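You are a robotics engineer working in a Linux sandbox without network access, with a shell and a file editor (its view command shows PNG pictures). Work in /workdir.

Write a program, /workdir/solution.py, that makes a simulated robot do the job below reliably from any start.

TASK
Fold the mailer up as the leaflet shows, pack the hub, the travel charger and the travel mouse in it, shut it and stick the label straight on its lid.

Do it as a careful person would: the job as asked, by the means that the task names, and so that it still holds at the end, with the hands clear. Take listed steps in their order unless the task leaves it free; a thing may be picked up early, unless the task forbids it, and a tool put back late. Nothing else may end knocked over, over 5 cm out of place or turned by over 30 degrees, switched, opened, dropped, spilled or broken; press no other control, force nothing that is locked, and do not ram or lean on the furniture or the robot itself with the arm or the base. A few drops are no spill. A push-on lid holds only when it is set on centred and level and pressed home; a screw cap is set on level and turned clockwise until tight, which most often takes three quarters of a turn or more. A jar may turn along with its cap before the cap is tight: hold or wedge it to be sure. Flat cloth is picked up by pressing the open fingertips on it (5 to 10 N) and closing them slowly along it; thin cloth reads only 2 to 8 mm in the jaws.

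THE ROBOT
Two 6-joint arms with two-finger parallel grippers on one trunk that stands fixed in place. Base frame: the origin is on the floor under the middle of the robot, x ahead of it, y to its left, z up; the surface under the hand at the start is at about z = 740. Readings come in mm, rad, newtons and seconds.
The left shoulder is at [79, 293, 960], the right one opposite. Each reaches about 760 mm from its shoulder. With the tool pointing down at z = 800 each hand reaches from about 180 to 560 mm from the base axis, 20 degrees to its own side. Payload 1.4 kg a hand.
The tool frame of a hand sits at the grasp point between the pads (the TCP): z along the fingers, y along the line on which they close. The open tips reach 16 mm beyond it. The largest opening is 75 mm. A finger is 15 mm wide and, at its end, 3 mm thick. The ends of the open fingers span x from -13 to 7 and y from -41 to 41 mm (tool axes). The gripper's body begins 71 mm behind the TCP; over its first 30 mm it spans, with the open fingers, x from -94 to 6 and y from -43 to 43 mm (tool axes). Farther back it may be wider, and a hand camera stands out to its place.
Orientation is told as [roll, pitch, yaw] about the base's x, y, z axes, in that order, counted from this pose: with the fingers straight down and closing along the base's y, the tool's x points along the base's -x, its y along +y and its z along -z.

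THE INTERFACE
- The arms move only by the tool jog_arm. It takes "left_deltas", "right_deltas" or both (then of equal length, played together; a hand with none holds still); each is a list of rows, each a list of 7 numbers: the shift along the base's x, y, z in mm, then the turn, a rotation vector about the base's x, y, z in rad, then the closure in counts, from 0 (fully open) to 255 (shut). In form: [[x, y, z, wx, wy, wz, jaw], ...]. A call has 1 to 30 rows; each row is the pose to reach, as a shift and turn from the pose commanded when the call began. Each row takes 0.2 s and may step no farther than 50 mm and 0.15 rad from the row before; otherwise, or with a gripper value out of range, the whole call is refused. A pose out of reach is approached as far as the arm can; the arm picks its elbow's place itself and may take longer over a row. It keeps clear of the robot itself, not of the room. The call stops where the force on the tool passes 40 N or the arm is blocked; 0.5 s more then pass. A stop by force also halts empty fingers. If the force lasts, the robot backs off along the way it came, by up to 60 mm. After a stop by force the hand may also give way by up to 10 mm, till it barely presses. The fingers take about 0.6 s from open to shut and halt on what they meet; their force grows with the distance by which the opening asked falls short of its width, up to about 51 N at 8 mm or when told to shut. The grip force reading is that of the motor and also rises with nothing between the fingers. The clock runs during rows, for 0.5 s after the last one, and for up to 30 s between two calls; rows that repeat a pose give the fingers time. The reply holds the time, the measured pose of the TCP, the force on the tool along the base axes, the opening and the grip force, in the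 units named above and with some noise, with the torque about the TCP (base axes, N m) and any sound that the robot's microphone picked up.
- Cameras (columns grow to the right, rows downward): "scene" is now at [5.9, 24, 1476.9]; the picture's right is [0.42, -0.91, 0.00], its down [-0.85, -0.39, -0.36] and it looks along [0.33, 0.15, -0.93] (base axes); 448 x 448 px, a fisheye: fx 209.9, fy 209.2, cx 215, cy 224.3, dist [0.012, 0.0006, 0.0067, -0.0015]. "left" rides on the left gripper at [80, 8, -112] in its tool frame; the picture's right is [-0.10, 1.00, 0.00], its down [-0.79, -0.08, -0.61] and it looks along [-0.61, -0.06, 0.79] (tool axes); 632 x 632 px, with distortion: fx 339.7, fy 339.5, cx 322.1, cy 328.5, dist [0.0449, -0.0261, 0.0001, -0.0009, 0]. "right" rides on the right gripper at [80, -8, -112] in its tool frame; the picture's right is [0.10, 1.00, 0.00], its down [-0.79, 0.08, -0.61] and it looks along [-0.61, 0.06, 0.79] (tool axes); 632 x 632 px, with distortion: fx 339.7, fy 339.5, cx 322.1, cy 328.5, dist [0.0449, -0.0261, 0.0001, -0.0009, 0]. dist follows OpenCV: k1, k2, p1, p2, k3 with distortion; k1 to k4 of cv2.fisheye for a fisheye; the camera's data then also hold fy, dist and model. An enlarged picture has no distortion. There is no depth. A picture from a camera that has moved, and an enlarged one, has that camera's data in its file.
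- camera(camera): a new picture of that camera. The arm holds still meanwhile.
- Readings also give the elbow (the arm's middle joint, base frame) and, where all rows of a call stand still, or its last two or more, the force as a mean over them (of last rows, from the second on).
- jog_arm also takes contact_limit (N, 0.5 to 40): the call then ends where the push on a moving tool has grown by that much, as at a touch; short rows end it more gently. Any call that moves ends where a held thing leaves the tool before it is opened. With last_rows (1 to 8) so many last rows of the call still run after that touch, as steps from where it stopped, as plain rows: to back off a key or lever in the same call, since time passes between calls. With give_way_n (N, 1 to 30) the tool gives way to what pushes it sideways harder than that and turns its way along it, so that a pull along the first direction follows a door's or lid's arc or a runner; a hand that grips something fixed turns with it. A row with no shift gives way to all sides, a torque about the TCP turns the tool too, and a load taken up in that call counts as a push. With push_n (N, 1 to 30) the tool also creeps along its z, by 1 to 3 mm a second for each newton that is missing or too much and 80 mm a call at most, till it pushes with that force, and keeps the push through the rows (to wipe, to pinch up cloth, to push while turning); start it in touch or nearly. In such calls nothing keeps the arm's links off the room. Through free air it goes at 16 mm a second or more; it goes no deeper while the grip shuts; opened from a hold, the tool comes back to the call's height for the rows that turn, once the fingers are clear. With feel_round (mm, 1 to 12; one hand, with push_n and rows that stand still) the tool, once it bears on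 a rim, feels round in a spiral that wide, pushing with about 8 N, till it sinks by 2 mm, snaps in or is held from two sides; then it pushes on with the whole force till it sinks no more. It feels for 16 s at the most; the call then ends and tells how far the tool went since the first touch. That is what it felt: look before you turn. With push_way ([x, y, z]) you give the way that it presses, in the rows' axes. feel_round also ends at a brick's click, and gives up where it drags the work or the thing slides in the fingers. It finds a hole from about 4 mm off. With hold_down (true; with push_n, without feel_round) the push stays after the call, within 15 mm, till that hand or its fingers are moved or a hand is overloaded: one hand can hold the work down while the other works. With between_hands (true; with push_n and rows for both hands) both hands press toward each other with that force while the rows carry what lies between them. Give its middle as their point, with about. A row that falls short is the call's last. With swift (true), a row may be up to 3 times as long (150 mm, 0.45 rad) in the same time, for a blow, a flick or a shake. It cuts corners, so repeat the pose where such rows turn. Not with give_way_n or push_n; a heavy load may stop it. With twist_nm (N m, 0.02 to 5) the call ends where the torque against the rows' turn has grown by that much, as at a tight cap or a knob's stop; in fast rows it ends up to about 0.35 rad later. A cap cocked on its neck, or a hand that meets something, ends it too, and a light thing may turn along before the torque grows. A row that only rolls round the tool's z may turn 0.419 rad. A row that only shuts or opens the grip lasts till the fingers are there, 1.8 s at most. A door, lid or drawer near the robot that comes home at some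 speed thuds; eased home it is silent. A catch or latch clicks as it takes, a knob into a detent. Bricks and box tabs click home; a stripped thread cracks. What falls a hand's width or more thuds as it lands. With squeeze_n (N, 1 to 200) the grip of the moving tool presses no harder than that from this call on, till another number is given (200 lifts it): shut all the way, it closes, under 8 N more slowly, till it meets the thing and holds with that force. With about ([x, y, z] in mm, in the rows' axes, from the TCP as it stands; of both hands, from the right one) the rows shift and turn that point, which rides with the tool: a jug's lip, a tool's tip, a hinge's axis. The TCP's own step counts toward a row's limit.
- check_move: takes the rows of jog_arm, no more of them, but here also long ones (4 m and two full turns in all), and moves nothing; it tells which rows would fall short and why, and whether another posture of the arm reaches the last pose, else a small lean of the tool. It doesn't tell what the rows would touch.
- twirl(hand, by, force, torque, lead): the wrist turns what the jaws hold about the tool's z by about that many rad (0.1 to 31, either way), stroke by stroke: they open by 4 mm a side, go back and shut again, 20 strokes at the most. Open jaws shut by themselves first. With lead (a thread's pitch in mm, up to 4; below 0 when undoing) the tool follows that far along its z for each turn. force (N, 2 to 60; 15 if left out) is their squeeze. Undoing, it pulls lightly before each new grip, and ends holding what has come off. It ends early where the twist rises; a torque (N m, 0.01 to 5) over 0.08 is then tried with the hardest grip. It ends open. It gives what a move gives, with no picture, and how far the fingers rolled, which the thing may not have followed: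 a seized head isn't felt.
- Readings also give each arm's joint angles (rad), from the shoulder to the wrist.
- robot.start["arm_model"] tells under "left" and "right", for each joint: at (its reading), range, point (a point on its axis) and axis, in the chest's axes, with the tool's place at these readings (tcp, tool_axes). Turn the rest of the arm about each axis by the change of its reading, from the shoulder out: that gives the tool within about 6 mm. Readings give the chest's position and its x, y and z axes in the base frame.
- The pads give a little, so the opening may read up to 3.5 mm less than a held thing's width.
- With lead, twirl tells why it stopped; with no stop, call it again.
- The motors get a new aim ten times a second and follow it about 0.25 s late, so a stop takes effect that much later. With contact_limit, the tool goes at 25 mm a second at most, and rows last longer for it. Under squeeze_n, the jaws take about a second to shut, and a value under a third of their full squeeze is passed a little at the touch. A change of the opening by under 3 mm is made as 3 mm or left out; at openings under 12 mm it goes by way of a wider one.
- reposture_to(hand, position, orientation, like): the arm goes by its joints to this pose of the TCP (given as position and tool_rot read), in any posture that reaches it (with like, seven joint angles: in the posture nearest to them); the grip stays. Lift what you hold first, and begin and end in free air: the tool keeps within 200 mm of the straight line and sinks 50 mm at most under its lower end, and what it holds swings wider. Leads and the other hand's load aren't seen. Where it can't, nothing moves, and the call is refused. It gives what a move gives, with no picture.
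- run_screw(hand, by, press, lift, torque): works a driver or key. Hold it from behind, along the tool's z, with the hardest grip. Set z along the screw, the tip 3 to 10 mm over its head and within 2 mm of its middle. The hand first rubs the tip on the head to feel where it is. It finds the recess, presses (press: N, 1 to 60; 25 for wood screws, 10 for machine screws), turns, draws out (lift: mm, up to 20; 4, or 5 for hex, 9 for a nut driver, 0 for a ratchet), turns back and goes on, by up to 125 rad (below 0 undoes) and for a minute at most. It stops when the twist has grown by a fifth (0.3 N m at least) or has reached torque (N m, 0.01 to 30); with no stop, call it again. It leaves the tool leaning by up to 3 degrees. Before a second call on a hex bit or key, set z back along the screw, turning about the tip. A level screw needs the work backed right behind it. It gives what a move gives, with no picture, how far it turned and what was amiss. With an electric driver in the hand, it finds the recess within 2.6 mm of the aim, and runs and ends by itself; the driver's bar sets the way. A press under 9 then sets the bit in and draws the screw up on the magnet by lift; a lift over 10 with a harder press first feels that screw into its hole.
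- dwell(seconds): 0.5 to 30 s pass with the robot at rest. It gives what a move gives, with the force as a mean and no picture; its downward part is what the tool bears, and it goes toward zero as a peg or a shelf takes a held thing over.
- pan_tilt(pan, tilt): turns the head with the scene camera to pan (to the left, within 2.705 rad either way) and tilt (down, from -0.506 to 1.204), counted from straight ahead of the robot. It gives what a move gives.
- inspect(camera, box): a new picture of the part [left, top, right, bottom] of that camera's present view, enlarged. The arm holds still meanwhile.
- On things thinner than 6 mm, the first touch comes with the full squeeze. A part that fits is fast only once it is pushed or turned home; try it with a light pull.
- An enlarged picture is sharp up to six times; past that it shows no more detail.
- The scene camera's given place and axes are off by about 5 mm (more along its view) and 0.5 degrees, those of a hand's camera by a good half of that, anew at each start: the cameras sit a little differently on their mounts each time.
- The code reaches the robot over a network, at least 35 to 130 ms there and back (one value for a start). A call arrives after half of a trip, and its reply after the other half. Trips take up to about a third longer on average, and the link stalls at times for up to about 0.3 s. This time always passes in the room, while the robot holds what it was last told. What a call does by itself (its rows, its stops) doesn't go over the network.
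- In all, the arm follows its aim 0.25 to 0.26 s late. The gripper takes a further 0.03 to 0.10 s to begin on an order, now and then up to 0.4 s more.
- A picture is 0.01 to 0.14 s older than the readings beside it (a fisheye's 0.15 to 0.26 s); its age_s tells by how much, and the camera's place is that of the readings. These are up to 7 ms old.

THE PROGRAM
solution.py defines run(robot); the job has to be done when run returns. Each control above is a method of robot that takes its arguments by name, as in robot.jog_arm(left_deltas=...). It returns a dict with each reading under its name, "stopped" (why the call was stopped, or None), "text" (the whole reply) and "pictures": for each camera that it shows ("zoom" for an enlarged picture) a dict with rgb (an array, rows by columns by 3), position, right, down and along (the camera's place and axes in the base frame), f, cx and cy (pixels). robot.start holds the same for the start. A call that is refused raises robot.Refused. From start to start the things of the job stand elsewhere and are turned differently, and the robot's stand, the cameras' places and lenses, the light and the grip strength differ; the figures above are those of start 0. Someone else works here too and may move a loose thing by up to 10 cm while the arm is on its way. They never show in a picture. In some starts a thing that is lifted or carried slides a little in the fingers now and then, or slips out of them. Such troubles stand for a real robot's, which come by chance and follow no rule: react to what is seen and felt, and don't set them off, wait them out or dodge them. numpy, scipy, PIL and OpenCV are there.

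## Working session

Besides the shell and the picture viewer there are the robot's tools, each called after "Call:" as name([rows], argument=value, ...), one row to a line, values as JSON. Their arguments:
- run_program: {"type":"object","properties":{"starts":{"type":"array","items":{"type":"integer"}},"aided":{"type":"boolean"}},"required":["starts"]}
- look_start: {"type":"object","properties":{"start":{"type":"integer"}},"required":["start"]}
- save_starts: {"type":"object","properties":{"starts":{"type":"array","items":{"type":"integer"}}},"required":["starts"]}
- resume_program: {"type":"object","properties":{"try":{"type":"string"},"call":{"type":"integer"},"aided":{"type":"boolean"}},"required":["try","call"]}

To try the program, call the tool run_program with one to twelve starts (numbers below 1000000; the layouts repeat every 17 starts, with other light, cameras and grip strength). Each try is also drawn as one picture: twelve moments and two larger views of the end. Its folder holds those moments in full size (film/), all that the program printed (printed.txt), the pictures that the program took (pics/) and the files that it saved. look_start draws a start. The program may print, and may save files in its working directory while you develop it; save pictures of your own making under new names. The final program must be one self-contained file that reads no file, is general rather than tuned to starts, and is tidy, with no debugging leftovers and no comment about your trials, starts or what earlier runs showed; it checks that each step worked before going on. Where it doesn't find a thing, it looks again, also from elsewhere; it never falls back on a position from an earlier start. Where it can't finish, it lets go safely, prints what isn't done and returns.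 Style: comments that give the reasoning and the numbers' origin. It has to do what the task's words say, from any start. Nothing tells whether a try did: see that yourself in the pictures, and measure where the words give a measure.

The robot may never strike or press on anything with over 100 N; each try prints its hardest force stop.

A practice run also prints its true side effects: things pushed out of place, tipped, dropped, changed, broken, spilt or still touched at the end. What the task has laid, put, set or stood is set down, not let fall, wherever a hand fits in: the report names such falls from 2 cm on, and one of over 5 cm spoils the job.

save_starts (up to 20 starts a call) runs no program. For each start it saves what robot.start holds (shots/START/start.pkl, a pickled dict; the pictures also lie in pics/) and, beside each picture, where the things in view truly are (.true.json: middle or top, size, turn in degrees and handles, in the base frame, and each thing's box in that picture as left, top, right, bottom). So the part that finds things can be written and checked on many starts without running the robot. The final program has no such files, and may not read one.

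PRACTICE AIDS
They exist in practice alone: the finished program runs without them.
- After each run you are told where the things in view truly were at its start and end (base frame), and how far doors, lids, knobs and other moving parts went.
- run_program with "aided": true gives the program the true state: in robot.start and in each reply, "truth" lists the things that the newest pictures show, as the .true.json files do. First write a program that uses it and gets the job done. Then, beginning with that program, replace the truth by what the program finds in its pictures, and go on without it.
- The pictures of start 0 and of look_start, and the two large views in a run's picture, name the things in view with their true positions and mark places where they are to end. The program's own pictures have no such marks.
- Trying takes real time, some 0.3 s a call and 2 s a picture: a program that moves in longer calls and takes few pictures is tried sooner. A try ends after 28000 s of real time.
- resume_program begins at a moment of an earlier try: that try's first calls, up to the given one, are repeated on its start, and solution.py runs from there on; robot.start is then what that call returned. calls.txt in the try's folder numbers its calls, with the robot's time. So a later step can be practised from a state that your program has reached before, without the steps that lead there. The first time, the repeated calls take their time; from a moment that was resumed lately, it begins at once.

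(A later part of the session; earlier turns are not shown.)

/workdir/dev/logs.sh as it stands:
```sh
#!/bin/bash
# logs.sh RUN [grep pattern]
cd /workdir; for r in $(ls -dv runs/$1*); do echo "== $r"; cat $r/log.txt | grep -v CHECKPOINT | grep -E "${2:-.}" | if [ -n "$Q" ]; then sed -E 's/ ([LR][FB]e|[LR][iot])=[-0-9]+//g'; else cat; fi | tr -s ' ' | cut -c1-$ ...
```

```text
start 138: the program ran to its end; ended at 1188 s after 739 calls; force stops 0; side effects: none; picture: runs/117_start138/film.png
truly, at the start (base frame, mm): mailer middle [435.0, 22.0, 741.0], turned 164.0 degrees; hub middle [351.0, 223.0, 748.0], turned -82.0 degrees; mailer inside top [434.0, 18.0, 743.0], turned 164.0 degrees; travel charger middle [322.0, -296.0, 751.0], turned -152.0 degrees; travel mouse middle [535.0, 248.0, 752.0], turned -135.0 degrees; label middle [488.0, -443.0, 815.0], turned -71.0 degrees; mailer tuck flap middle [367.0, -217.0, 741.0], turned to -0.0 degrees (shut 90.0, open 0.0); mailer lid middle [389.0, -141.0, 741.0], turned to -0.0 degrees (shut 90.0, open 0.0); orange clip caddy middle [290.0, 350.0, 759.0], turned -84.0 degrees; mailer left lid wing middle [497.0, -172.0, 741.0], turned to 0.0 degrees (shut 90.0, open 0.0); mailer right lid wing middle [280.0, -111.0, 741.0], turned to 0.0 degrees (shut 90.0, open 0.0); mailer back wall middle [412.0, -60.0, 741.0], turned to -0.0 degrees (shut 90.0, open 0.0); mailer left back ear middle [532.0, -93.0, 741.0], turned to 0.0 degrees (shut 90.0, open 0.0); mailer right back ear middle [292.0, -25.0, 741.0], turned to 0.0 degrees (shut 90.0, open 0.0); label feeder middle [524.0, -431.0, 777.0], turned -71.0 degrees; mailer left outer wall middle [562.0, -14.0, 741.0], turned to -0.0 degrees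 (shut 90.0, open 0.0)
truly, at the end (base frame, mm): mailer middle [402.0, -1.0, 741.0], turned -75.0 degrees; label middle [407.0, -19.0, 801.0], turned -76.0 degrees; orange clip caddy middle [290.0, 350.0, 759.0], turned -84.0 degrees; label feeder middle [518.0, -429.0, 777.0], turned -75.0 degrees; mailer left wall top middle [376.0, 96.0, 799.0], turned to 80.9 degrees (shut 90.0, open 0.0); mailer right front ear middle [397.0, -106.0, 769.0], turned to 89.5 degrees (shut 90.0, open 0.0); mailer right wall top middle [428.0, -98.0, 799.0], turned to 79.9 degrees (shut 90.0, open 0.0); mailer left outer wall middle [375.0, 99.0, 770.0], turned to 89.6 degrees (shut 90.0, open 0.0); mailer left front ear middle [345.0, 87.0, 769.0], turned to 89.5 degrees (shut 90.0, open 0.0); mailer left inner wall middle [377.0, 92.0, 772.0], turned to 98.3 degrees (shut 90.0, open 0.0); mailer left lid wing middle [378.0, 87.0, 778.0], turned to 91.8 degrees (shut 90.0, open 0.0); mailer left back ear middle [406.0, 104.0, 768.0], turned to 89.5 degrees (shut 90.0, open 0.0); mailer right outer wall middle [429.0, -101.0, 770.0], turned to 89.6 degrees (shut 90.0, open 0.0)
truly, parts that move: mailer tuck flap turns from 90 (shut) to 0 (open) degrees: -0 at the start, -0 to 114.3 on the way, 91.7 at the end; mailer lid turns from 90 (shut) to 0 (open) degrees: -0 at the start, -25.9 to 88.3 on the way, 87.9 at the end; mailer left lid wing turns from 90 (shut) to 0 (open) degrees: 0 at the start, -5.2 to 155.2 on the way, 91.8 at the end; mailer right lid wing turns from 90 (shut) to 0 (open) degrees: 0 at the start, -2.5 to 155.2 on the way, 90.3 at the end; mailer back wall turns from 90 (shut) to 0 (open) degrees: -0 at the start, -0.5 to 91.4 on the way, 91.3 at the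 end; mailer left back ear turns from 90 (shut) to 0 (open) degrees: 0 at the start, -4.7 to 148.2 on the way, 89.5 at the end; mailer right back ear turns from 90 (shut) to 0 (open) degrees: 0 at the start, -1 to 148.3 on the way, 89.5 at the end; mailer left outer wall turns from 90 (shut) to 0 (open) degrees: -0 at the start, -0 to 90.4 on the way, 89.6 at the end

start 139: the program ran to its end; ended at 1094 s after 706 calls; force stops 0; side effects: none; picture: runs/117_start139/film.png
truly, at the start (base frame, mm): mailer middle [315.0, -21.0, 741.0], turned -85.0 degrees; hub middle [334.0, 278.0, 748.0], turned 172.0 degrees; mailer inside top [319.0, -21.0, 743.0], turned -85.0 degrees; travel charger middle [288.0, -392.0, 751.0], turned -67.0 degrees; travel mouse middle [526.0, 177.0, 752.0], turned -99.0 degrees; label middle [393.0, -411.0, 815.0], turned -112.0 degrees; mailer left front ear middle [220.0, 96.0, 741.0], turned to -0.0 degrees (shut 90.0, open 0.0); mailer left outer wall middle [303.0, 110.0, 741.0], turned to -0.0 degrees (shut 90.0, open 0.0); mailer left wall top middle [300.0, 142.0, 741.0], turned to 0.0 degrees (shut 90.0, open 0.0); mailer right front ear middle [243.0, -153.0, 741.0], turned to -0.0 degrees (shut 90.0, open 0.0); mailer right wall top middle [329.0, -184.0, 741.0], turned to 0.0 degrees (shut 90.0, open 0.0); mailer right outer wall middle [327.0, -153.0, 741.0], turned to -0.0 degrees (shut 90.0, open 0.0); mailer right inner wall middle [332.0, -215.0, 741.0], turned to 0.0 degrees (shut 90.0, open 0.0); mailer left inner wall middle [297.0, 173.0, 741.0], turned to 0.0 degrees (shut 90.0, open 0.0); mailer front wall middle [230.0, -29.0, 741.0], turned to 0.0 degrees (shut 90.0, open 0.0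); mailer left back ear middle [387.0, 111.0, 741.0], turned to 0.0 degrees (shut 90.0, open 0.0)
truly, at the end (base frame, mm): mailer middle [360.0, -12.0, 741.0], turned -90.0 degrees; travel charger middle [349.0, -59.0, 754.0], turned 90.0 degrees; label middle [360.0, -35.0, 801.0], turned -91.0 degrees; orange clip caddy middle [290.0, 350.0, 759.0], turned -84.0 degrees; label feeder middle [416.0, -427.0, 777.0], turned -106.0 degrees; mailer right wall top middle [360.0, -112.0, 799.0], turned to 80.9 degrees (shut 90.0, open 0.0); mailer right front ear middle [328.0, -112.0, 769.0], turned to 89.5 degrees (shut 90.0, open 0.0); mailer right outer wall middle [360.0, -115.0, 770.0], turned to 89.6 degrees (shut 90.0, open 0.0); mailer right lid wing middle [359.0, -104.0, 778.0], turned to 90.0 degrees (shut 90.0, open 0.0); mailer right inner wall middle [360.0, -108.0, 772.0], turned to 98.3 degrees (shut 90.0, open 0.0); mailer left wall top middle [361.0, 89.0, 799.0], turned to 80.4 degrees (shut 90.0, open 0.0); mailer left front ear middle [329.0, 89.0, 769.0], turned to 89.5 degrees (shut 90.0, open 0.0); mailer left outer wall middle [361.0, 92.0, 770.0], turned to 89.6 degrees (shut 90.0, open 0.0); mailer left lid wing middle [360.0, 80.0, 778.0], turned to 90.3 degrees (shut 90.0, open 0.0); mailer left inner wall middle [361.0, 85.0, 772.0], turned to 98.7 degrees (shut 90.0, open 0.0); mailer left back ear middle [392.0, 89.0, 768.0], turned to 89.5 degrees (shut 90.0, open 0.0)
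truly, parts that move: mailer left front ear turns from 90 (shut) to 0 (open) degrees: -0 at the start, -11.8 to 148.9 on the way, 89.5 at the end; mailer left outer wall turns from 90 (shut) to 0 (open) degrees: -0 at the start, -0 to 90.5 on the way, 89.6 at the end; mailer left wall top turns from 90 (shut) to 0 (open) degrees: 0 at the start, -0.2 to 98.2 on the way, 80.4 at the end; mailer right front ear turns from 90 (shut) to 0 (open) degrees: -0 at the start, -27.1 to 156.8 on the way, 89.5 at the end; mailer right wall top turns from 90 (shut) to 0 (open) degrees: 0 at the start, -0.2 to 99.1 on the way, 80.9 at the end; mailer right outer wall turns from 90 (shut) to 0 (open) degrees: -0 at the start, -0 to 90.4 on the way, 89.6 at the end; mailer right inner wall turns from 90 (shut) to 0 (open) degrees: 0 at the start, 0 to 103.3 on the way, 98.3 at the end; mailer left inner wall turns from 90 (shut) to 0 (open) degrees: 0 at the start, 0 to 111 on the way, 98.7 at the end

start 140: the program ran to its end; ended at 984 s after 566 calls; force stops 0; side effects: none; picture: runs/117_start140/film.png
truly, at the start (base frame, mm): mailer middle [394.0, -4.0, 741.0], turned -104.0 degrees; hub middle [432.0, 314.0, 748.0], turned 101.0 degrees; mailer inside top [397.0, -5.0, 743.0], turned -104.0 degrees; travel charger middle [374.0, -386.0, 751.0], turned -171.0 degrees; travel mouse middle [529.0, 340.0, 752.0], turned -67.0 degrees; label middle [494.0, -256.0, 815.0], turned -119.0 degrees; mailer right front ear middle [282.0, -105.0, 741.0], turned to -0.0 degrees (shut 90.0, open 0.0); mailer right outer wall middle [361.0, -132.0, 741.0], turned to -0.0 degrees (shut 90.0, open 0.0); mailer right wall top middle [354.0, -163.0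, 741.0], turned to 0.0 degrees (shut 90.0, open 0.0); mailer right inner wall middle [346.0, -194.0, 741.0], turned to 0.0 degrees (shut 90.0, open 0.0); mailer right back ear middle [444.0, -146.0, 741.0], turned to 0.0 degrees (shut 90.0, open 0.0); mailer front wall middle [311.0, 16.0, 741.0], turned to 0.0 degrees (shut 90.0, open 0.0); mailer left front ear middle [343.0, 137.0, 741.0], turned to -0.0 degrees (shut 90.0, open 0.0); mailer back wall middle [476.0, -25.0, 741.0], turned to -0.0 degrees (shut 90.0, open 0.0); mailer right lid wing middle [531.0, -155.0, 741.0], turned to 0.0 degrees (shut 90.0, open 0.0); mailer left outer wall middle [426.0, 124.0, 741.0], turned to -0.0 degrees (shut 90.0, open 0.0)
truly, at the end (base frame, mm): mailer middle [354.0, -8.0, 741.0], turned -89.0 degrees; label middle [354.0, -28.0, 801.0], turned -90.0 degrees; orange clip caddy middle [340.0, 400.0, 759.0], turned -84.0 degrees; label feeder middle [519.0, -278.0, 777.0], turned -113.0 degrees; mailer right wall top middle [355.0, -108.0, 799.0], turned to 81.6 degrees (shut 90.0, open 0.0); mailer right front ear middle [323.0, -108.0, 769.0], turned to 89.5 degrees (shut 90.0, open 0.0); mailer left wall top middle [353.0, 93.0, 799.0], turned to 81.0 degrees (shut 90.0, open 0.0); mailer right outer wall middle [355.0, -111.0, 770.0], turned to 89.6 degrees (shut 90.0, open 0.0); mailer right lid wing middle [354.0, -100.0, 778.0], turned to 90.1 degrees (shut 90.0, open 0.0); mailer right inner wall middle [355.0, -104.0, 771.0], turned to 97.6 degrees (shut 90.0, open 0.0); mailer left front ear middle [320.0, 92.0, 769.0], turned to 89.5 degrees (shut 90.0, open 0.0); mailer left outer wall middle [352.0, 96.0, 770.0], turned to 89.6 degrees (shut 90.0,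 open 0.0); mailer left inner wall middle [353.0, 89.0, 772.0], turned to 98.2 degrees (shut 90.0, open 0.0); mailer left lid wing middle [352.0, 84.0, 778.0], turned to 92.5 degrees (shut 90.0, open 0.0); mailer left back ear middle [384.0, 93.0, 768.0], turned to 89.5 degrees (shut 90.0, open 0.0)
truly, parts that move: mailer right front ear turns from 90 (shut) to 0 (open) degrees: -0 at the start, -28 to 146.8 on the way, 89.5 at the end; mailer right outer wall turns from 90 (shut) to 0 (open) degrees: -0 at the start, -0 to 90.5 on the way, 89.6 at the end; mailer right wall top turns from 90 (shut) to 0 (open) degrees: 0 at the start, -0.2 to 99 on the way, 81.6 at the end; mailer right inner wall turns from 90 (shut) to 0 (open) degrees: 0 at the start, 0 to 108.4 on the way, 97.6 at the end; mailer right back ear turns from 90 (shut) to 0 (open) degrees: 0 at the start, -1 to 147.3 on the way, 89.5 at the end; mailer front wall turns from 90 (shut) to 0 (open) degrees: 0 at the start, 0 to 148.4 on the way, 89.1 at the end; mailer left front ear turns from 90 (shut) to 0 (open) degrees: -0 at the start, -12.7 to 155.3 on the way, 89.5 at the end; mailer back wall turns from 90 (shut) to 0 (open) degrees: -0 at the start, -0.8 to 91.4 on the way, 91.3 at the end

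start 143: the program ran to its end; ended at 721 s after 532 calls; force stops 0; side effects: none; picture: runs/117_start143/film.png
truly, at the start (base frame, mm): mailer middle [358.0, -92.0, 741.0], turned -104.0 degrees; hub middle [520.0, 311.0, 748.0], turned -163.0 degrees; mailer inside top [362.0, -93.0, 743.0], turned -104.0 degrees; travel charger middle [306.0, -412.0, 751.0], turned -144.0 degrees; travel mouse middle [523.0, 188.0, 752.0], turned -72.0 degrees; label middle [630.0, -369.0, 815.0], turned -87.0 degrees; mailer left front ear middle [307.0, 50.0, 741.0], turned to -0.0 degrees (shut 90.0, open 0.0); mailer right back ear middle [409.0, -233.0, 741.0], turned to 0.0 degrees (shut 90.0, open 0.0); mailer right outer wall middle [326.0, -220.0, 741.0], turned to -0.0 degrees (shut 90.0, open 0.0); mailer right wall top middle [318.0, -250.0, 741.0], turned to 0.0 degrees (shut 90.0, open 0.0); mailer left wall top middle [398.0, 67.0, 741.0], turned to 0.0 degrees (shut 90.0, open 0.0); mailer left inner wall middle [406.0, 98.0, 741.0], turned to 0.0 degrees (shut 90.0, open 0.0); mailer left outer wall middle [390.0, 36.0, 741.0], turned to -0.0 degrees (shut 90.0, open 0.0); mailer right inner wall middle [311.0, -281.0, 741.0], turned to 0.0 degrees (shut 90.0, open 0.0); mailer back wall middle [441.0, -112.0, 741.0], turned to -0.0 degrees (shut 90.0, open 0.0); mailer right lid wing middle [495.0, -242.0, 741.0], turned to 0.0 degrees (shut 90.0, open 0.0)
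truly, at the end (base frame, mm): mailer middle [364.0, -5.0, 741.0], turned -93.0 degrees; hub middle [395.0, 168.0, 757.0], turned 116.0 degrees; mailer inside top [368.0, -5.0, 743.0], turned -93.0 degrees; travel charger middle [306.0, -412.0, 751.0], turned -144.0 degrees; travel mouse middle [576.0, 217.0, 752.0], turned -139.0 degrees; label middle [630.0, -369.0, 815.0], turned -87.0 degrees; orange clip caddy middle [340.0, 300.0, 759.0], turned -84.0 degrees; mailer right lid wing middle [412.0, -120.0, 854.0], turned to -1.1 degrees (shut 90.0, open 0.0); mailer left lid wing middle [424.0, 105.0, 854.0], turned to -1.1 degrees (shut 90.0, open 0.0); mailer right wall top middle [359.0, -105.0, 799.0], turned to 80.0 degrees (shut 90.0, open 0.0); mailer left wall top middle [370.0, 95.0, 799.0], turned to 80.2 degrees (shut 90.0, open 0.0); mailer right outer wall middle [359.0, -108.0, 770.0], turned to 89.6 degrees (shut 90.0, open 0.0); mailer right inner wall middle [359.0, -101.0, 772.0], turned to 99.1 degrees (shut 90.0, open 0.0); mailer left outer wall middle [370.0, 99.0, 770.0], turned to 89.6 degrees (shut 90.0, open 0.0); mailer left inner wall middle [369.0, 92.0, 772.0], turned to 98.9 degrees (shut 90.0, open 0.0)
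truly, parts that move: mailer left front ear turns from 90 (shut) to 0 (open) degrees: -0 at the start, -12.8 to 152.7 on the way, 89.5 at the end; mailer right back ear turns from 90 (shut) to 0 (open) degrees: 0 at the start, -1 to 146.2 on the way, 89.5 at the end; mailer right outer wall turns from 90 (shut) to 0 (open) degrees: -0 at the start, -0 to 90.5 on the way, 89.6 at the end; mailer right wall top turns from 90 (shut) to 0 (open) degrees: 0 at the start, -0.1 to 98.7 on the way, 80 at the end; mailer left wall top turns from 90 (shut) to 0 (open) degrees: 0 at the start, -0.2 to 98.9 on the way, 80.2 at the end; mailer left inner wall turns from 90 (shut) to 0 (open) degrees: 0 at the start, 0 to 108.3 on the way, 98.9 at the end; mailer left outer wall turns from 90 (shut) to 0 (open) degrees: -0 at the start, -0 to 90.4 on the way, 89.6 at the end; mailer right inner wall turns from 90 (shut) to 0 (open) degrees: 0 at the start, 0 to 109.3 on the way, 99.1 at the end
Trying again, as the hub can't be found.
Trying again, as the hub can't be found.

start 144: the program ran to its end; ended at 1078 s after 661 calls; force stops 0; side effects: none; picture: runs/117_start144/film.png
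truly, at the start (base frame, mm): mailer middle [412.0, -159.0, 741.0], turned 19.0 degrees; hub middle [399.0, 338.0, 748.0], turned -67.0 degrees; mailer inside top [410.0, -156.0, 743.0], turned 19.0 degrees; travel charger middle [299.0, -445.0, 751.0], turned -27.0 degrees; travel mouse middle [463.0, 470.0, 752.0], turned 97.0 degrees; label middle [388.0, -397.0, 815.0], turned -81.0 degrees; mailer left outer wall middle [287.0, -203.0, 741.0], turned to -0.0 degrees (shut 90.0, open 0.0); mailer left front ear middle [321.0, -279.0, 741.0], turned to -0.0 degrees (shut 90.0, open 0.0); mailer left wall top middle [257.0, -213.0, 741.0], turned to 0.0 degrees (shut 90.0, open 0.0); mailer left back ear middle [266.0, -121.0, 741.0], turned to 0.0 degrees (shut 90.0, open 0.0); mailer front wall middle [439.0, -239.0, 741.0], turned to 0.0 degrees (shut 90.0, open 0.0); mailer tuck flap middle [330.0, 75.0, 741.0], turned to -0.0 degrees (shut 90.0, open 0.0); mailer left inner wall middle [227.0, -223.0, 741.0], turned to 0.0 degrees (shut 90.0, open 0.0); mailer back wall middle [384.0, -79.0, 741.0], turned to -0.0 degrees (shut 90.0, open 0.0); mailer left lid wing middle [249.0, -36.0, 741.0], turned to 0.0 degrees (shut 90.0, open 0.0); mailer lid middle [356.0, 0.0, 741.0], turned to -0.0 degrees (shut 90.0, open 0.0)
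truly, at the end (base frame, mm): mailer middle [376.0, 10.0, 741.0], turned -64.0 degrees; label middle [392.0, -12.0, 801.0], turned -65.0 degrees; orange clip caddy middle [290.0, 350.0, 759.0], turned -84.0 degrees; label feeder middle [418.0, -386.0, 777.0], turned -87.0 degrees; mailer left wall top middle [332.0, 100.0, 799.0], turned to 79.8 degrees (shut 90.0, open 0.0); mailer left back ear middle [360.0, 113.0, 768.0], turned to 89.5 degrees (shut 90.0, open 0.0); mailer left outer wall middle [331.0, 103.0, 770.0], turned to 89.6 degrees (shut 90.0, open 0.0); mailer left inner wall middle [334.0, 96.0, 772.0], turned to 99.3 degrees (shut 90.0, open 0.0); mailer left lid wing middle [336.0, 91.0, 778.0], turned to 93.3 degrees (shut 90.0, open 0.0); mailer left front ear middle [304.0, 86.0, 769.0], turned to 89.5 degrees (shut 90.0, open 0.0); mailer right front ear middle [391.0, -94.0, 769.0], turned to 89.5 degrees (shut 90.0, open 0.0); mailer right wall top middle [420.0, -80.0, 799.0], turned to 81.2 degrees (shut 90.0, open 0.0)
truly, parts that move: mailer left outer wall turns from 90 (shut) to 0 (open) degrees: -0 at the start, -0 to 90.5 on the way, 89.6 at the end; mailer left front ear turns from 90 (shut) to 0 (open) degrees: -0 at the start, -18.4 to 152.1 on the way, 89.5 at the end; mailer left wall top turns from 90 (shut) to 0 (open) degrees: 0 at the start, -0.2 to 98.5 on the way, 79.8 at the end; mailer left back ear turns from 90 (shut) to 0 (open) degrees: 0 at the start, -5 to 148.5 on the way, 89.5 at the end; mailer front wall turns from 90 (shut) to 0 (open) degrees: 0 at the start, 0 to 151.4 on the way, 89.1 at the end; mailer tuck flap turns from 90 (shut) to 0 (open) degrees: -0 at the start, -0.4 to 114.7 on the way, 91.6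 at the end; mailer left inner wall turns from 90 (shut) to 0 (open) degrees: 0 at the start, 0 to 108.9 on the way, 99.3 at the end; mailer back wall turns from 90 (shut) to 0 (open) degrees: -0 at the start, -0.6 to 91.4 on the way, 91.3 at the end

start 145: the program ran to its end; ended at 980 s after 551 calls; force stops 0; side effects: none; picture: runs/117_start145/film.png
truly, at the start (base frame, mm): mailer middle [388.0, -196.0, 741.0], turned -109.0 degrees; mailer inside top [392.0, -197.0, 743.0], turned -109.0 degrees; travel charger middle [336.0, -501.0, 751.0], turned -22.0 degrees; travel mouse middle [318.0, 129.0, 752.0], turned 85.0 degrees; label middle [508.0, -458.0, 815.0], turned -121.0 degrees; mailer right front ear middle [268.0, -286.0, 741.0], turned to -0.0 degrees (shut 90.0, open 0.0); mailer right outer wall middle [344.0, -320.0, 741.0], turned to -0.0 degrees (shut 90.0, open 0.0); mailer left front ear middle [350.0, -50.0, 741.0], turned to -0.0 degrees (shut 90.0, open 0.0); mailer front wall middle [308.0, -168.0, 741.0], turned to 0.0 degrees (shut 90.0, open 0.0); mailer right wall top middle [334.0, -350.0, 741.0], turned to 0.0 degrees (shut 90.0, open 0.0); mailer right inner wall middle [324.0, -380.0, 741.0], turned to 0.0 degrees (shut 90.0, open 0.0); mailer right back ear middle [426.0, -341.0, 741.0], turned to 0.0 degrees (shut 90.0, open 0.0); mailer left outer wall middle [431.0, -71.0, 741.0], turned to -0.0 degrees (shut 90.0, open 0.0); mailer left wall top middle [442.0, -41.0, 741.0], turned to 0.0 degrees (shut 90.0, open 0.0); mailer back wall middle [468.0, -224.0, 741.0], turned to -0.0 degrees (shut 90.0, open 0.0); mailer left inner wall middle [452.0, -11.0, 741.0], turned to 0.0 degrees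 (shut 90.0, open 0.0)
truly, at the end (base frame, mm): mailer middle [351.0, -3.0, 741.0], turned -89.0 degrees; travel charger middle [339.0, -49.0, 754.0], turned 90.0 degrees; label middle [352.0, -26.0, 801.0], turned -90.0 degrees; orange clip caddy middle [290.0, 300.0, 759.0], turned -84.0 degrees; label feeder middle [528.0, -481.0, 777.0], turned -113.0 degrees; mailer right wall top middle [353.0, -103.0, 799.0], turned to 80.7 degrees (shut 90.0, open 0.0); mailer right front ear middle [321.0, -104.0, 769.0], turned to 89.5 degrees (shut 90.0, open 0.0); mailer right outer wall middle [353.0, -106.0, 770.0], turned to 89.6 degrees (shut 90.0, open 0.0); mailer left wall top middle [348.0, 97.0, 799.0], turned to 81.1 degrees (shut 90.0, open 0.0); mailer right lid wing middle [352.0, -95.0, 778.0], turned to 90.6 degrees (shut 90.0, open 0.0); mailer right inner wall middle [353.0, -99.0, 772.0], turned to 98.5 degrees (shut 90.0, open 0.0); mailer left front ear middle [316.0, 96.0, 769.0], turned to 89.5 degrees (shut 90.0, open 0.0); mailer left outer wall middle [348.0, 101.0, 770.0], turned to 89.6 degrees (shut 90.0, open 0.0); mailer left inner wall middle [348.0, 93.0, 772.0], turned to 98.1 degrees (shut 90.0, open 0.0); mailer left lid wing middle [347.0, 88.0, 778.0], turned to 93.2 degrees (shut 90.0, open 0.0); mailer left back ear middle [379.0, 98.0, 768.0], turned to 89.5 degrees (shut 90.0, open 0.0)
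truly, parts that move: mailer right front ear turns from 90 (shut) to 0 (open) degrees: -0 at the start, -27.8 to 146.2 on the way, 89.5 at the end; mailer right outer wall turns from 90 (shut) to 0 (open) degrees: -0 at the start, -0 to 90.4 on the way, 89.6 at the end; mailer left front ear turns from 90 (shut) to 0 (open) degrees: -0 at the start, -12.4 to 157.1 on the way, 89.5 at the end; mailer front wall turns from 90 (shut) to 0 (open) degrees: 0 at the start, -0.5 to 148.3 on the way, 89.1 at the end; mailer right wall top turns from 90 (shut) to 0 (open) degrees: 0 at the start, -0.1 to 98.6 on the way, 80.7 at the end; mailer right inner wall turns from 90 (shut) to 0 (open) degrees: 0 at the start, 0 to 111.3 on the way, 98.5 at the end; mailer right back ear turns from 90 (shut) to 0 (open) degrees: 0 at the start, -1 to 147.7 on the way, 89.5 at the end; mailer left outer wall turns from 90 (shut) to 0 (open) degrees: -0 at the start, -0 to 90.5 on the way, 89.6 at the end

start 146: the program ran to its end; ended at 954 s after 590 calls; force stops 0; side effects: none; picture: runs/117_start146/film.png
truly, at the start (base frame, mm): mailer middle [463.0, -139.0, 741.0], turned 34.0 degrees; hub middle [600.0, 290.0, 748.0], turned -77.0 degrees; mailer inside top [461.0, -135.0, 743.0], turned 34.0 degrees; travel charger middle [447.0, -354.0, 751.0], turned 97.0 degrees; travel mouse middle [408.0, 263.0, 752.0], turned 101.0 degrees; label middle [676.0, -366.0, 815.0], turned -73.0 degrees; mailer tuck flap middle [324.0, 67.0, 741.0], turned to -0.0 degrees (shut 90.0, open 0.0); mailer lid middle [369.0, 1.0, 741.0], turned to -0.0 degrees (shut 90.0, open 0.0); mailer left wall top middle [327.0, -230.0, 741.0], turned to -0.0 degrees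 (shut 90.0, open 0.0); mailer left inner wall middle [301.0, -248.0, 741.0], turned to 0.0 degrees (shut 90.0, open 0.0); mailer left outer wall middle [354.0, -213.0, 741.0], turned to -0.0 degrees (shut 90.0, open 0.0); mailer right lid wing middle [462.0, 65.0, 741.0], turned to 0.0 degrees (shut 90.0, open 0.0); mailer left lid wing middle [275.0, -61.0, 741.0], turned to 0.0 degrees (shut 90.0, open 0.0); mailer left back ear middle [313.0, -139.0, 741.0], turned to 0.0 degrees (shut 90.0, open 0.0); mailer left front ear middle [406.0, -278.0, 741.0], turned to -0.0 degrees (shut 90.0, open 0.0); mailer back wall middle [416.0, -68.0, 741.0], turned to -0.0 degrees (shut 90.0, open 0.0)
truly, at the end (base frame, mm): mailer middle [365.0, -43.0, 741.0], turned -90.0 degrees; travel charger middle [352.0, -84.0, 754.0], turned 89.0 degrees; label middle [363.0, -67.0, 801.0], turned -91.0 degrees; orange clip caddy middle [390.0, 350.0, 759.0], turned -84.0 degrees; mailer right wall top middle [365.0, -143.0, 799.0], turned to 80.2 degrees (shut 90.0, open 0.0); mailer right front ear middle [333.0, -143.0, 769.0], turned to 89.5 degrees (shut 90.0, open 0.0); mailer right outer wall middle [365.0, -147.0, 770.0], turned to 89.6 degrees (shut 90.0, open 0.0); mailer right lid wing middle [364.0, -135.0, 778.0], turned to 89.9 degrees (shut 90.0, open 0.0); mailer right inner wall middle [365.0, -139.0, 772.0], turned to 99.0 degrees (shut 90.0, open 0.0); mailer left wall top middle [365.0, 57.0, 799.0], turned to 81.3 degrees (shut 90.0, open 0.0)
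truly, parts that move: mailer tuck flap turns from 90 (shut) to 0 (open) degrees: -0 at the start, -1.7 to 112.4 on the way, 91.6 at the end; mailer lid turns from 90 (shut) to 0 (open) degrees: -0 at the start, -23.8 to 88.4 on the way, 87.9 at the end; mailer left wall top turns from 90 (shut) to 0 (open) degrees: -0 at the start, -0.2 to 99.4 on the way, 81.3 at the end; mailer left inner wall turns from 90 (shut) to 0 (open) degrees: 0 at the start, 0 to 108.2 on the way, 97.9 at the end; mailer left outer wall turns from 90 (shut) to 0 (open) degrees: -0 at the start, -0.3 to 90.5 on the way, 89.6 at the end; mailer right lid wing turns from 90 (shut) to 0 (open) degrees: 0 at the start, -2.3 to 151.8 on the way, 89.9 at the end; mailer left lid wing turns from 90 (shut) to 0 (open) degrees: 0 at the start, -4.9 to 156 on the way, 92.3 at the end; mailer left back ear turns from 90 (shut) to 0 (open) degrees: 0 at the start, -5 to 146.2 on the way, 89.5 at the end

start 147: the program ran to its end; ended at 970 s after 558 calls; force stops 0; side effects: none; picture: runs/117_start147/film.png
truly, at the start (base frame, mm): mailer middle [438.0, -112.0, 741.0], turned -58.0 degrees; hub middle [386.0, 141.0, 748.0], turned 24.0 degrees; mailer inside top [442.0, -109.0, 743.0], turned -58.0 degrees; travel charger middle [312.0, -460.0, 751.0], turned -16.0 degrees; travel mouse middle [544.0, 191.0, 752.0], turned -13.0 degrees; label middle [460.0, -405.0, 815.0], turned -118.0 degrees; orange clip caddy middle [340.0, 300.0, 759.0], turned -84.0 degrees; mailer front wall middle [367.0, -157.0, 741.0], turned to 0.0 degrees (shut 90.0, open 0.0); mailer right front ear middle [434.0, -262.0, 741.0], turned to -0.0 degrees (shut 90.0, open 0.0);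 mailer left front ear middle [301.0, -51.0, 741.0], turned to -0.0 degrees (shut 90.0, open 0.0); label feeder middle [493.0, -423.0, 777.0], turned -118.0 degrees; mailer right outer wall middle [509.0, -223.0, 741.0], turned to -0.0 degrees (shut 90.0, open 0.0); mailer right wall top middle [526.0, -250.0, 741.0], turned to 0.0 degrees (shut 90.0, open 0.0); mailer right inner wall middle [542.0, -277.0, 741.0], turned to 0.0 degrees (shut 90.0, open 0.0); mailer left outer wall middle [368.0, 0.0, 741.0], turned to -0.0 degrees (shut 90.0, open 0.0); mailer back wall middle [510.0, -66.0, 741.0], turned to -0.0 degrees (shut 90.0, open 0.0)
truly, at the end (base frame, mm): mailer middle [356.0, -6.0, 741.0], turned -89.0 degrees; travel charger middle [344.0, -50.0, 754.0], turned 90.0 degrees; label middle [355.0, -30.0, 801.0], turned -90.0 degrees; orange clip caddy middle [340.0, 300.0, 759.0], turned -84.0 degrees; label feeder middle [481.0, -427.0, 777.0], turned -109.0 degrees; mailer right wall top middle [357.0, -106.0, 799.0], turned to 81.1 degrees (shut 90.0, open 0.0); mailer right front ear middle [325.0, -106.0, 769.0], turned to 89.5 degrees (shut 90.0, open 0.0); mailer right outer wall middle [357.0, -109.0, 770.0], turned to 89.6 degrees (shut 90.0, open 0.0); mailer right inner wall middle [357.0, -102.0, 772.0], turned to 98.1 degrees (shut 90.0, open 0.0); mailer right lid wing middle [356.0, -97.0, 778.0], turned to 93.7 degrees (shut 90.0, open 0.0); mailer left wall top middle [354.0, 94.0, 799.0], turned to 81.2 degrees (shut 90.0, open 0.0); mailer left front ear middle [322.0, 94.0, 769.0], turned to 89.5 degrees (shut 90.0, open 0.0); mailer left outer wall middle [354.0, 98.0, 770.0], turned to 89.6 degrees (shut 90.0, open 0.0); mailer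 left inner wall middle [354.0, 91.0, 772.0], turned to 98.0 degrees (shut 90.0, open 0.0); mailer left lid wing middle [353.0, 85.0, 778.0], turned to 92.2 degrees (shut 90.0, open 0.0)
truly, parts that move: mailer front wall turns from 90 (shut) to 0 (open) degrees: 0 at the start, 0 to 152.3 on the way, 89.1 at the end; mailer right front ear turns from 90 (shut) to 0 (open) degrees: -0 at the start, -20.1 to 149 on the way, 89.5 at the end; mailer left front ear turns from 90 (shut) to 0 (open) degrees: -0 at the start, -42.8 to 154.5 on the way, 89.5 at the end; mailer right outer wall turns from 90 (shut) to 0 (open) degrees: -0 at the start, -0 to 90.4 on the way, 89.6 at the end; mailer right wall top turns from 90 (shut) to 0 (open) degrees: 0 at the start, -0.2 to 99 on the way, 81.1 at the end; mailer right inner wall turns from 90 (shut) to 0 (open) degrees: 0 at the start, 0 to 108.7 on the way, 98.1 at the end; mailer left outer wall turns from 90 (shut) to 0 (open) degrees: -0 at the start, -0 to 90.4 on the way, 89.6 at the end; mailer back wall turns from 90 (shut) to 0 (open) degrees: -0 at the start, -1.2 to 91.4 on the way, 91.3 at the end

start 150: the program ran to its end; ended at 988 s after 581 calls; force stops 0; side effects: none; picture: runs/117_start150/film.png
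truly, at the start (base frame, mm): mailer middle [370.0, -189.0, 741.0], turned -98.0 degrees; hub middle [529.0, 223.0, 748.0], turned -122.0 degrees; mailer inside top [373.0, -190.0, 743.0], turned -98.0 degrees; travel charger middle [465.0, -383.0, 751.0], turned 99.0 degrees; travel mouse middle [532.0, 74.0, 752.0], turned -38.0 degrees; label middle [628.0, -420.0, 815.0], turned -96.0 degrees; mailer right wall top middle [347.0, -351.0, 741.0], turned to 0.0 degrees (shut 90.0, open 0.0); mailer right outer wall middle [351.0, -320.0, 741.0], turned to -0.0 degrees (shut 90.0, open 0.0); mailer right inner wall middle [343.0, -382.0, 741.0], turned to 0.0 degrees (shut 90.0, open 0.0); orange clip caddy middle [290.0, 250.0, 759.0], turned -84.0 degrees; mailer right front ear middle [269.0, -301.0, 741.0], turned to -0.0 degrees (shut 90.0, open 0.0); mailer right back ear middle [435.0, -324.0, 741.0], turned to 0.0 degrees (shut 90.0, open 0.0); mailer front wall middle [286.0, -177.0, 741.0], turned to 0.0 degrees (shut 90.0, open 0.0); mailer back wall middle [454.0, -201.0, 741.0], turned to -0.0 degrees (shut 90.0, open 0.0); mailer right lid wing middle [522.0, -324.0, 741.0], turned to 0.0 degrees (shut 90.0, open 0.0); mailer lid middle [536.0, -212.0, 741.0], turned to -0.0 degrees (shut 90.0, open 0.0)
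truly, at the end (base frame, mm): mailer middle [358.0, -22.0, 741.0], turned -90.0 degrees; travel charger middle [347.0, -67.0, 754.0], turned 90.0 degrees; label middle [357.0, -46.0, 801.0], turned -91.0 degrees; orange clip caddy middle [290.0, 250.0, 759.0], turned -84.0 degrees; mailer right wall top middle [359.0, -122.0, 799.0], turned to 80.3 degrees (shut 90.0, open 0.0); mailer right front ear middle [327.0, -123.0, 769.0], turned to 89.5 degrees (shut 90.0, open 0.0); mailer right outer wall middle [359.0, -126.0, 770.0], turned to 89.6 degrees (shut 90.0, open 0.0); mailer right lid wing middle [358.0, -114.0, 778.0], turned to 90.6 degrees (shut 90.0, open 0.0); mailer right inner wall middle [359.0, -119.0, 772.0], turned to 98.8 degrees (shut 90.0, open 0.0); grooved post middle [545.0, 700.0, 876.0], turned -90.0 degrees; mailer left wall top middle [357.0, 78.0, 799.0], turned to 83.8 degrees (shut 90.0, open 0.0); mailer left front ear middle [325.0, 78.0, 769.0], turned to 89.5 degrees (shut 90.0, open 0.0); mailer left outer wall middle [357.0, 81.0, 770.0], turned to 89.5 degrees (shut 90.0, open 0.0)
truly, parts that move: mailer right wall top turns from 90 (shut) to 0 (open) degrees: 0 at the start, -0.2 to 98.9 on the way, 80.3 at the end; mailer right outer wall turns from 90 (shut) to 0 (open) degrees: -0 at the start, -0 to 90.5 on the way, 89.6 at the end; mailer right inner wall turns from 90 (shut) to 0 (open) degrees: 0 at the start, 0 to 111.4 on the way, 98.8 at the end; mailer right front ear turns from 90 (shut) to 0 (open) degrees: -0 at the start, -23.4 to 149.3 on the way, 89.5 at the end; mailer right back ear turns from 90 (shut) to 0 (open) degrees: 0 at the start, -5 to 147.8 on the way, 89.5 at the end; mailer front wall turns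 from 90 (shut) to 0 (open) degrees: 0 at the start, -0.7 to 154.6 on the way, 89.1 at the end; mailer back wall turns from 90 (shut) to 0 (open) degrees: -0 at the start, -1.7 to 91.4 on the way, 91.3 at the end; mailer right lid wing turns from 90 (shut) to 0 (open) degrees: 0 at the start, -3.8 to 155.5 on the way, 90.6 at the end
```

```bash
cd /workdir; Q=1 W=200 dev/logs.sh 117_start143 | grep -n "" | sed -n '/packing the hub/,$p' | head -50; grep -n "hub" runs/117_start143/log.txt | head -8 | cut -c1-200; ls runs/117_start143/snaps | grep png | tail -32 | tr '\n' ' '; grep -c trouble runs/117_*/log.txt
```

```text
72:--- 7 packing the hub [341] t=552.4
73:[343] survey [357. -9.5 -0.2] err[ 1.6 -1.2 -0.2] 0.98 lid:7 | box 361,-7,741 h0 F~90 Lw=-1 Rw=-1
74:[348] sight hub 0.54 [1. 4. 0.4] err[ 0.6 2.7 -0. ]
75:[352] gripped: box 361,-7,741 h0 B=89 F~90 Lw=-1 lid=5 | l off [-1.3 -0.2 -0.7] F [-1 0 1] g33.7
76:[355] survey [357. -9.5 -0.2] err[ 1.6 -1.2 -0.2] 0.98 lid:7 | box 361,-7,741 h0 B=89 F=90 Lw=-1 lid=5
77: # 356 stopped in row 6 (left hand): the held thing left the tool; the commanded pose is now the measured one
78:[360] over: box 361,-7,741 h0 B=89 F=90 Rw=-1 lid=5 | l off [ 0.4 -0.6 0.5] F [-3 2 0] g0.0
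79:[364] survey [360.5 -7. -3. ] err[ 2.1 -0.7 -0. ] 0.98 lid:7 | box 364,-5,741 h-3 F~90 Lw=-1 Rw=-1
80:[409] trouble the hub can't be found: box 364,-5,741 h-3 F~90 Lw=-1 Rw=-1 | l off [-0. 0.7 -1.5] F [-1 0 -1] g74.6 | r off [-0.8 -0.6 0.1] F [-2 1 -1] g75.0
81:[415] survey [360.5 -7. -3. ] err[ 2.1 -0.7 -0. ] 0.98 lid:7 | box 364,-5,741 h-3 F~90 Lw=-1 Rw=-1
82:[417] survey [360.5 -7. -3. ] err[ 2.1 -0.7 -0. ] 0.98 lid:7 | box 364,-5,741 h-3 F~90 Lw=-1 Rw=-1
83:[423] sight hub 0.10 [ 2.6 2.9 42.6] err[125.9 165.2 -69.5]
84:[426] survey [360.5 -7. -3. ] err[ 2.1 -0.7 -0. ] 0.98 lid:7 | box 364,-5,741 h-3 F~90 Lw=-1 Rw=-1
85:[471] trouble the hub can't be found: box 364,-5,741 h-3 F~90 Lw=-1 Rw=-1 | l off [ 2. 0.3 -1.9] F [1 0 0] g74.6 | r off [-1.6 -0.5 -1.4] F [-1 1 -1] g75.0
86:[477] survey [360.5 -7. -3. ] err[ 2.1 -0.7 -0. ] 0.98 lid:7 | box 364,-5,741 h-3 F~90 Lw=-1 Rw=-1
87:[479] survey [360.5 -7. -3. ] err[ 2.1 -0.7 -0. ] 0.98 lid:7 | box 364,-5,741 h-3 F~90 Lw=-1 Rw=-1
88:[484] sight hub 0.11 [ 2.6 -2.5 56.5] err[125.9 159.8 -55.6]
89:[487] survey [360.5 -7. -3. ] err[ 2.1 -0.7 -0. ] 0.98 lid:7 | box 364,-5,741 h-3 F~90 Lw=-1 Rw=-1
90:EXC Stuck("the hub can't be found") [('sol', 5), ('har', 148), ('e_m', 130), ('i_j', 99), ('e_p', 194), ('e_b', 176)]
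91:[532] exc: box 364,-5,741 h-3 F~90 Lw=-1 Rw=-1
92:[532] exc: box 364,-5,741 h-3 F~90 Lw=-1 Rw=-1 | l off [ 1.9 -0.4 -1.1] F [-2 0 -1] g74.6 | r off [-1.1 -0.4 -1.5] F [-1 1 -1] g75.0
93:[array([-141.3, 431.8, 252.6]), array([ -99.6, -436.4, 250.9])]
94:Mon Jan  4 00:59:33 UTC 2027
5:[57] seek hub (0.52,[512.4 308.   17.6]) err[-2.  -1.7  0.6]
12:[120] sight hub 0.56 [ 2.5  2.1 -0.4] err[0.5 0.4 0.2]
14:[141] seek hub (0.51,[512.  326.4   3.6]) err[-0.4 -1.3 -0.4]
78:--- 7 packing the hub [341] t=552.4
80:[348] sight hub 0.54 [1.  4.  0.4] err[ 0.6  2.7 -0. ]
86:[409] trouble the hub can't be found: box 364,-5,741 h-3 F~90 LFe=90 Lo=90 Lt=80 Lw=-1 RFe=90 Ri=99 Ro=90 Rt=80 Rw=-1 | l off [-0.   0.7 -1.5] F [-1  0 -1] g74.6 | r off [-0.8 -0.6  0.1] F [-2  1 -
89:[423] sight hub 0.10 [ 2.6  2.9 42.6] err[125.9 165.2 -69.5]
91:[471] trouble the hub can't be found: box 364,-5,741 h-3 F~90 LFe=90 Lo=90 Lt=80 Lw=-1 RFe=90 Ri=99 Ro=90 Rt=80 Rw=-1 | l off [ 2.   0.3 -1.9] F [1 0 0] g74.6 | r off [-1.6 -0.5 -1.4] F [-1  1 -1] 
0194_survey.png 0211_survey.png 0247_survey.png 0254_survey.png 0257_survey.png 0290_survey.png 0297_survey.png 0300_survey.png 0328_survey.png 0334_survey.png 0338_survey.png 0343_survey.png 0348_sight.png 0355_survey.png 0364_survey.png 0407_trouble.png 0408_trouble_l.png 0409_trouble_r.png 0415_survey.png 0417_survey.png 0423_sight.png 0426_survey.png 0469_trouble.png 0470_trouble_l.png 0471_trouble_r.png 0477_survey.png 0479_survey.png 0484_sight.png 0487_survey.png 0530_exc.png 0531_exc_l.png 0532_exc_r.png runs/117_start128/log.txt:0
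runs/117_start136/log.txt:0
runs/117_start137/log.txt:0
runs/117_start138/log.txt:0
runs/117_start139/log.txt:0
runs/117_start140/log.txt:0
runs/117_start143/log.txt:2
runs/117_start144/log.txt:0
runs/117_start145/log.txt:0
runs/117_start146/log.txt:0
runs/117_start147/log.txt:0
runs/117_start150/log.txt:0
```

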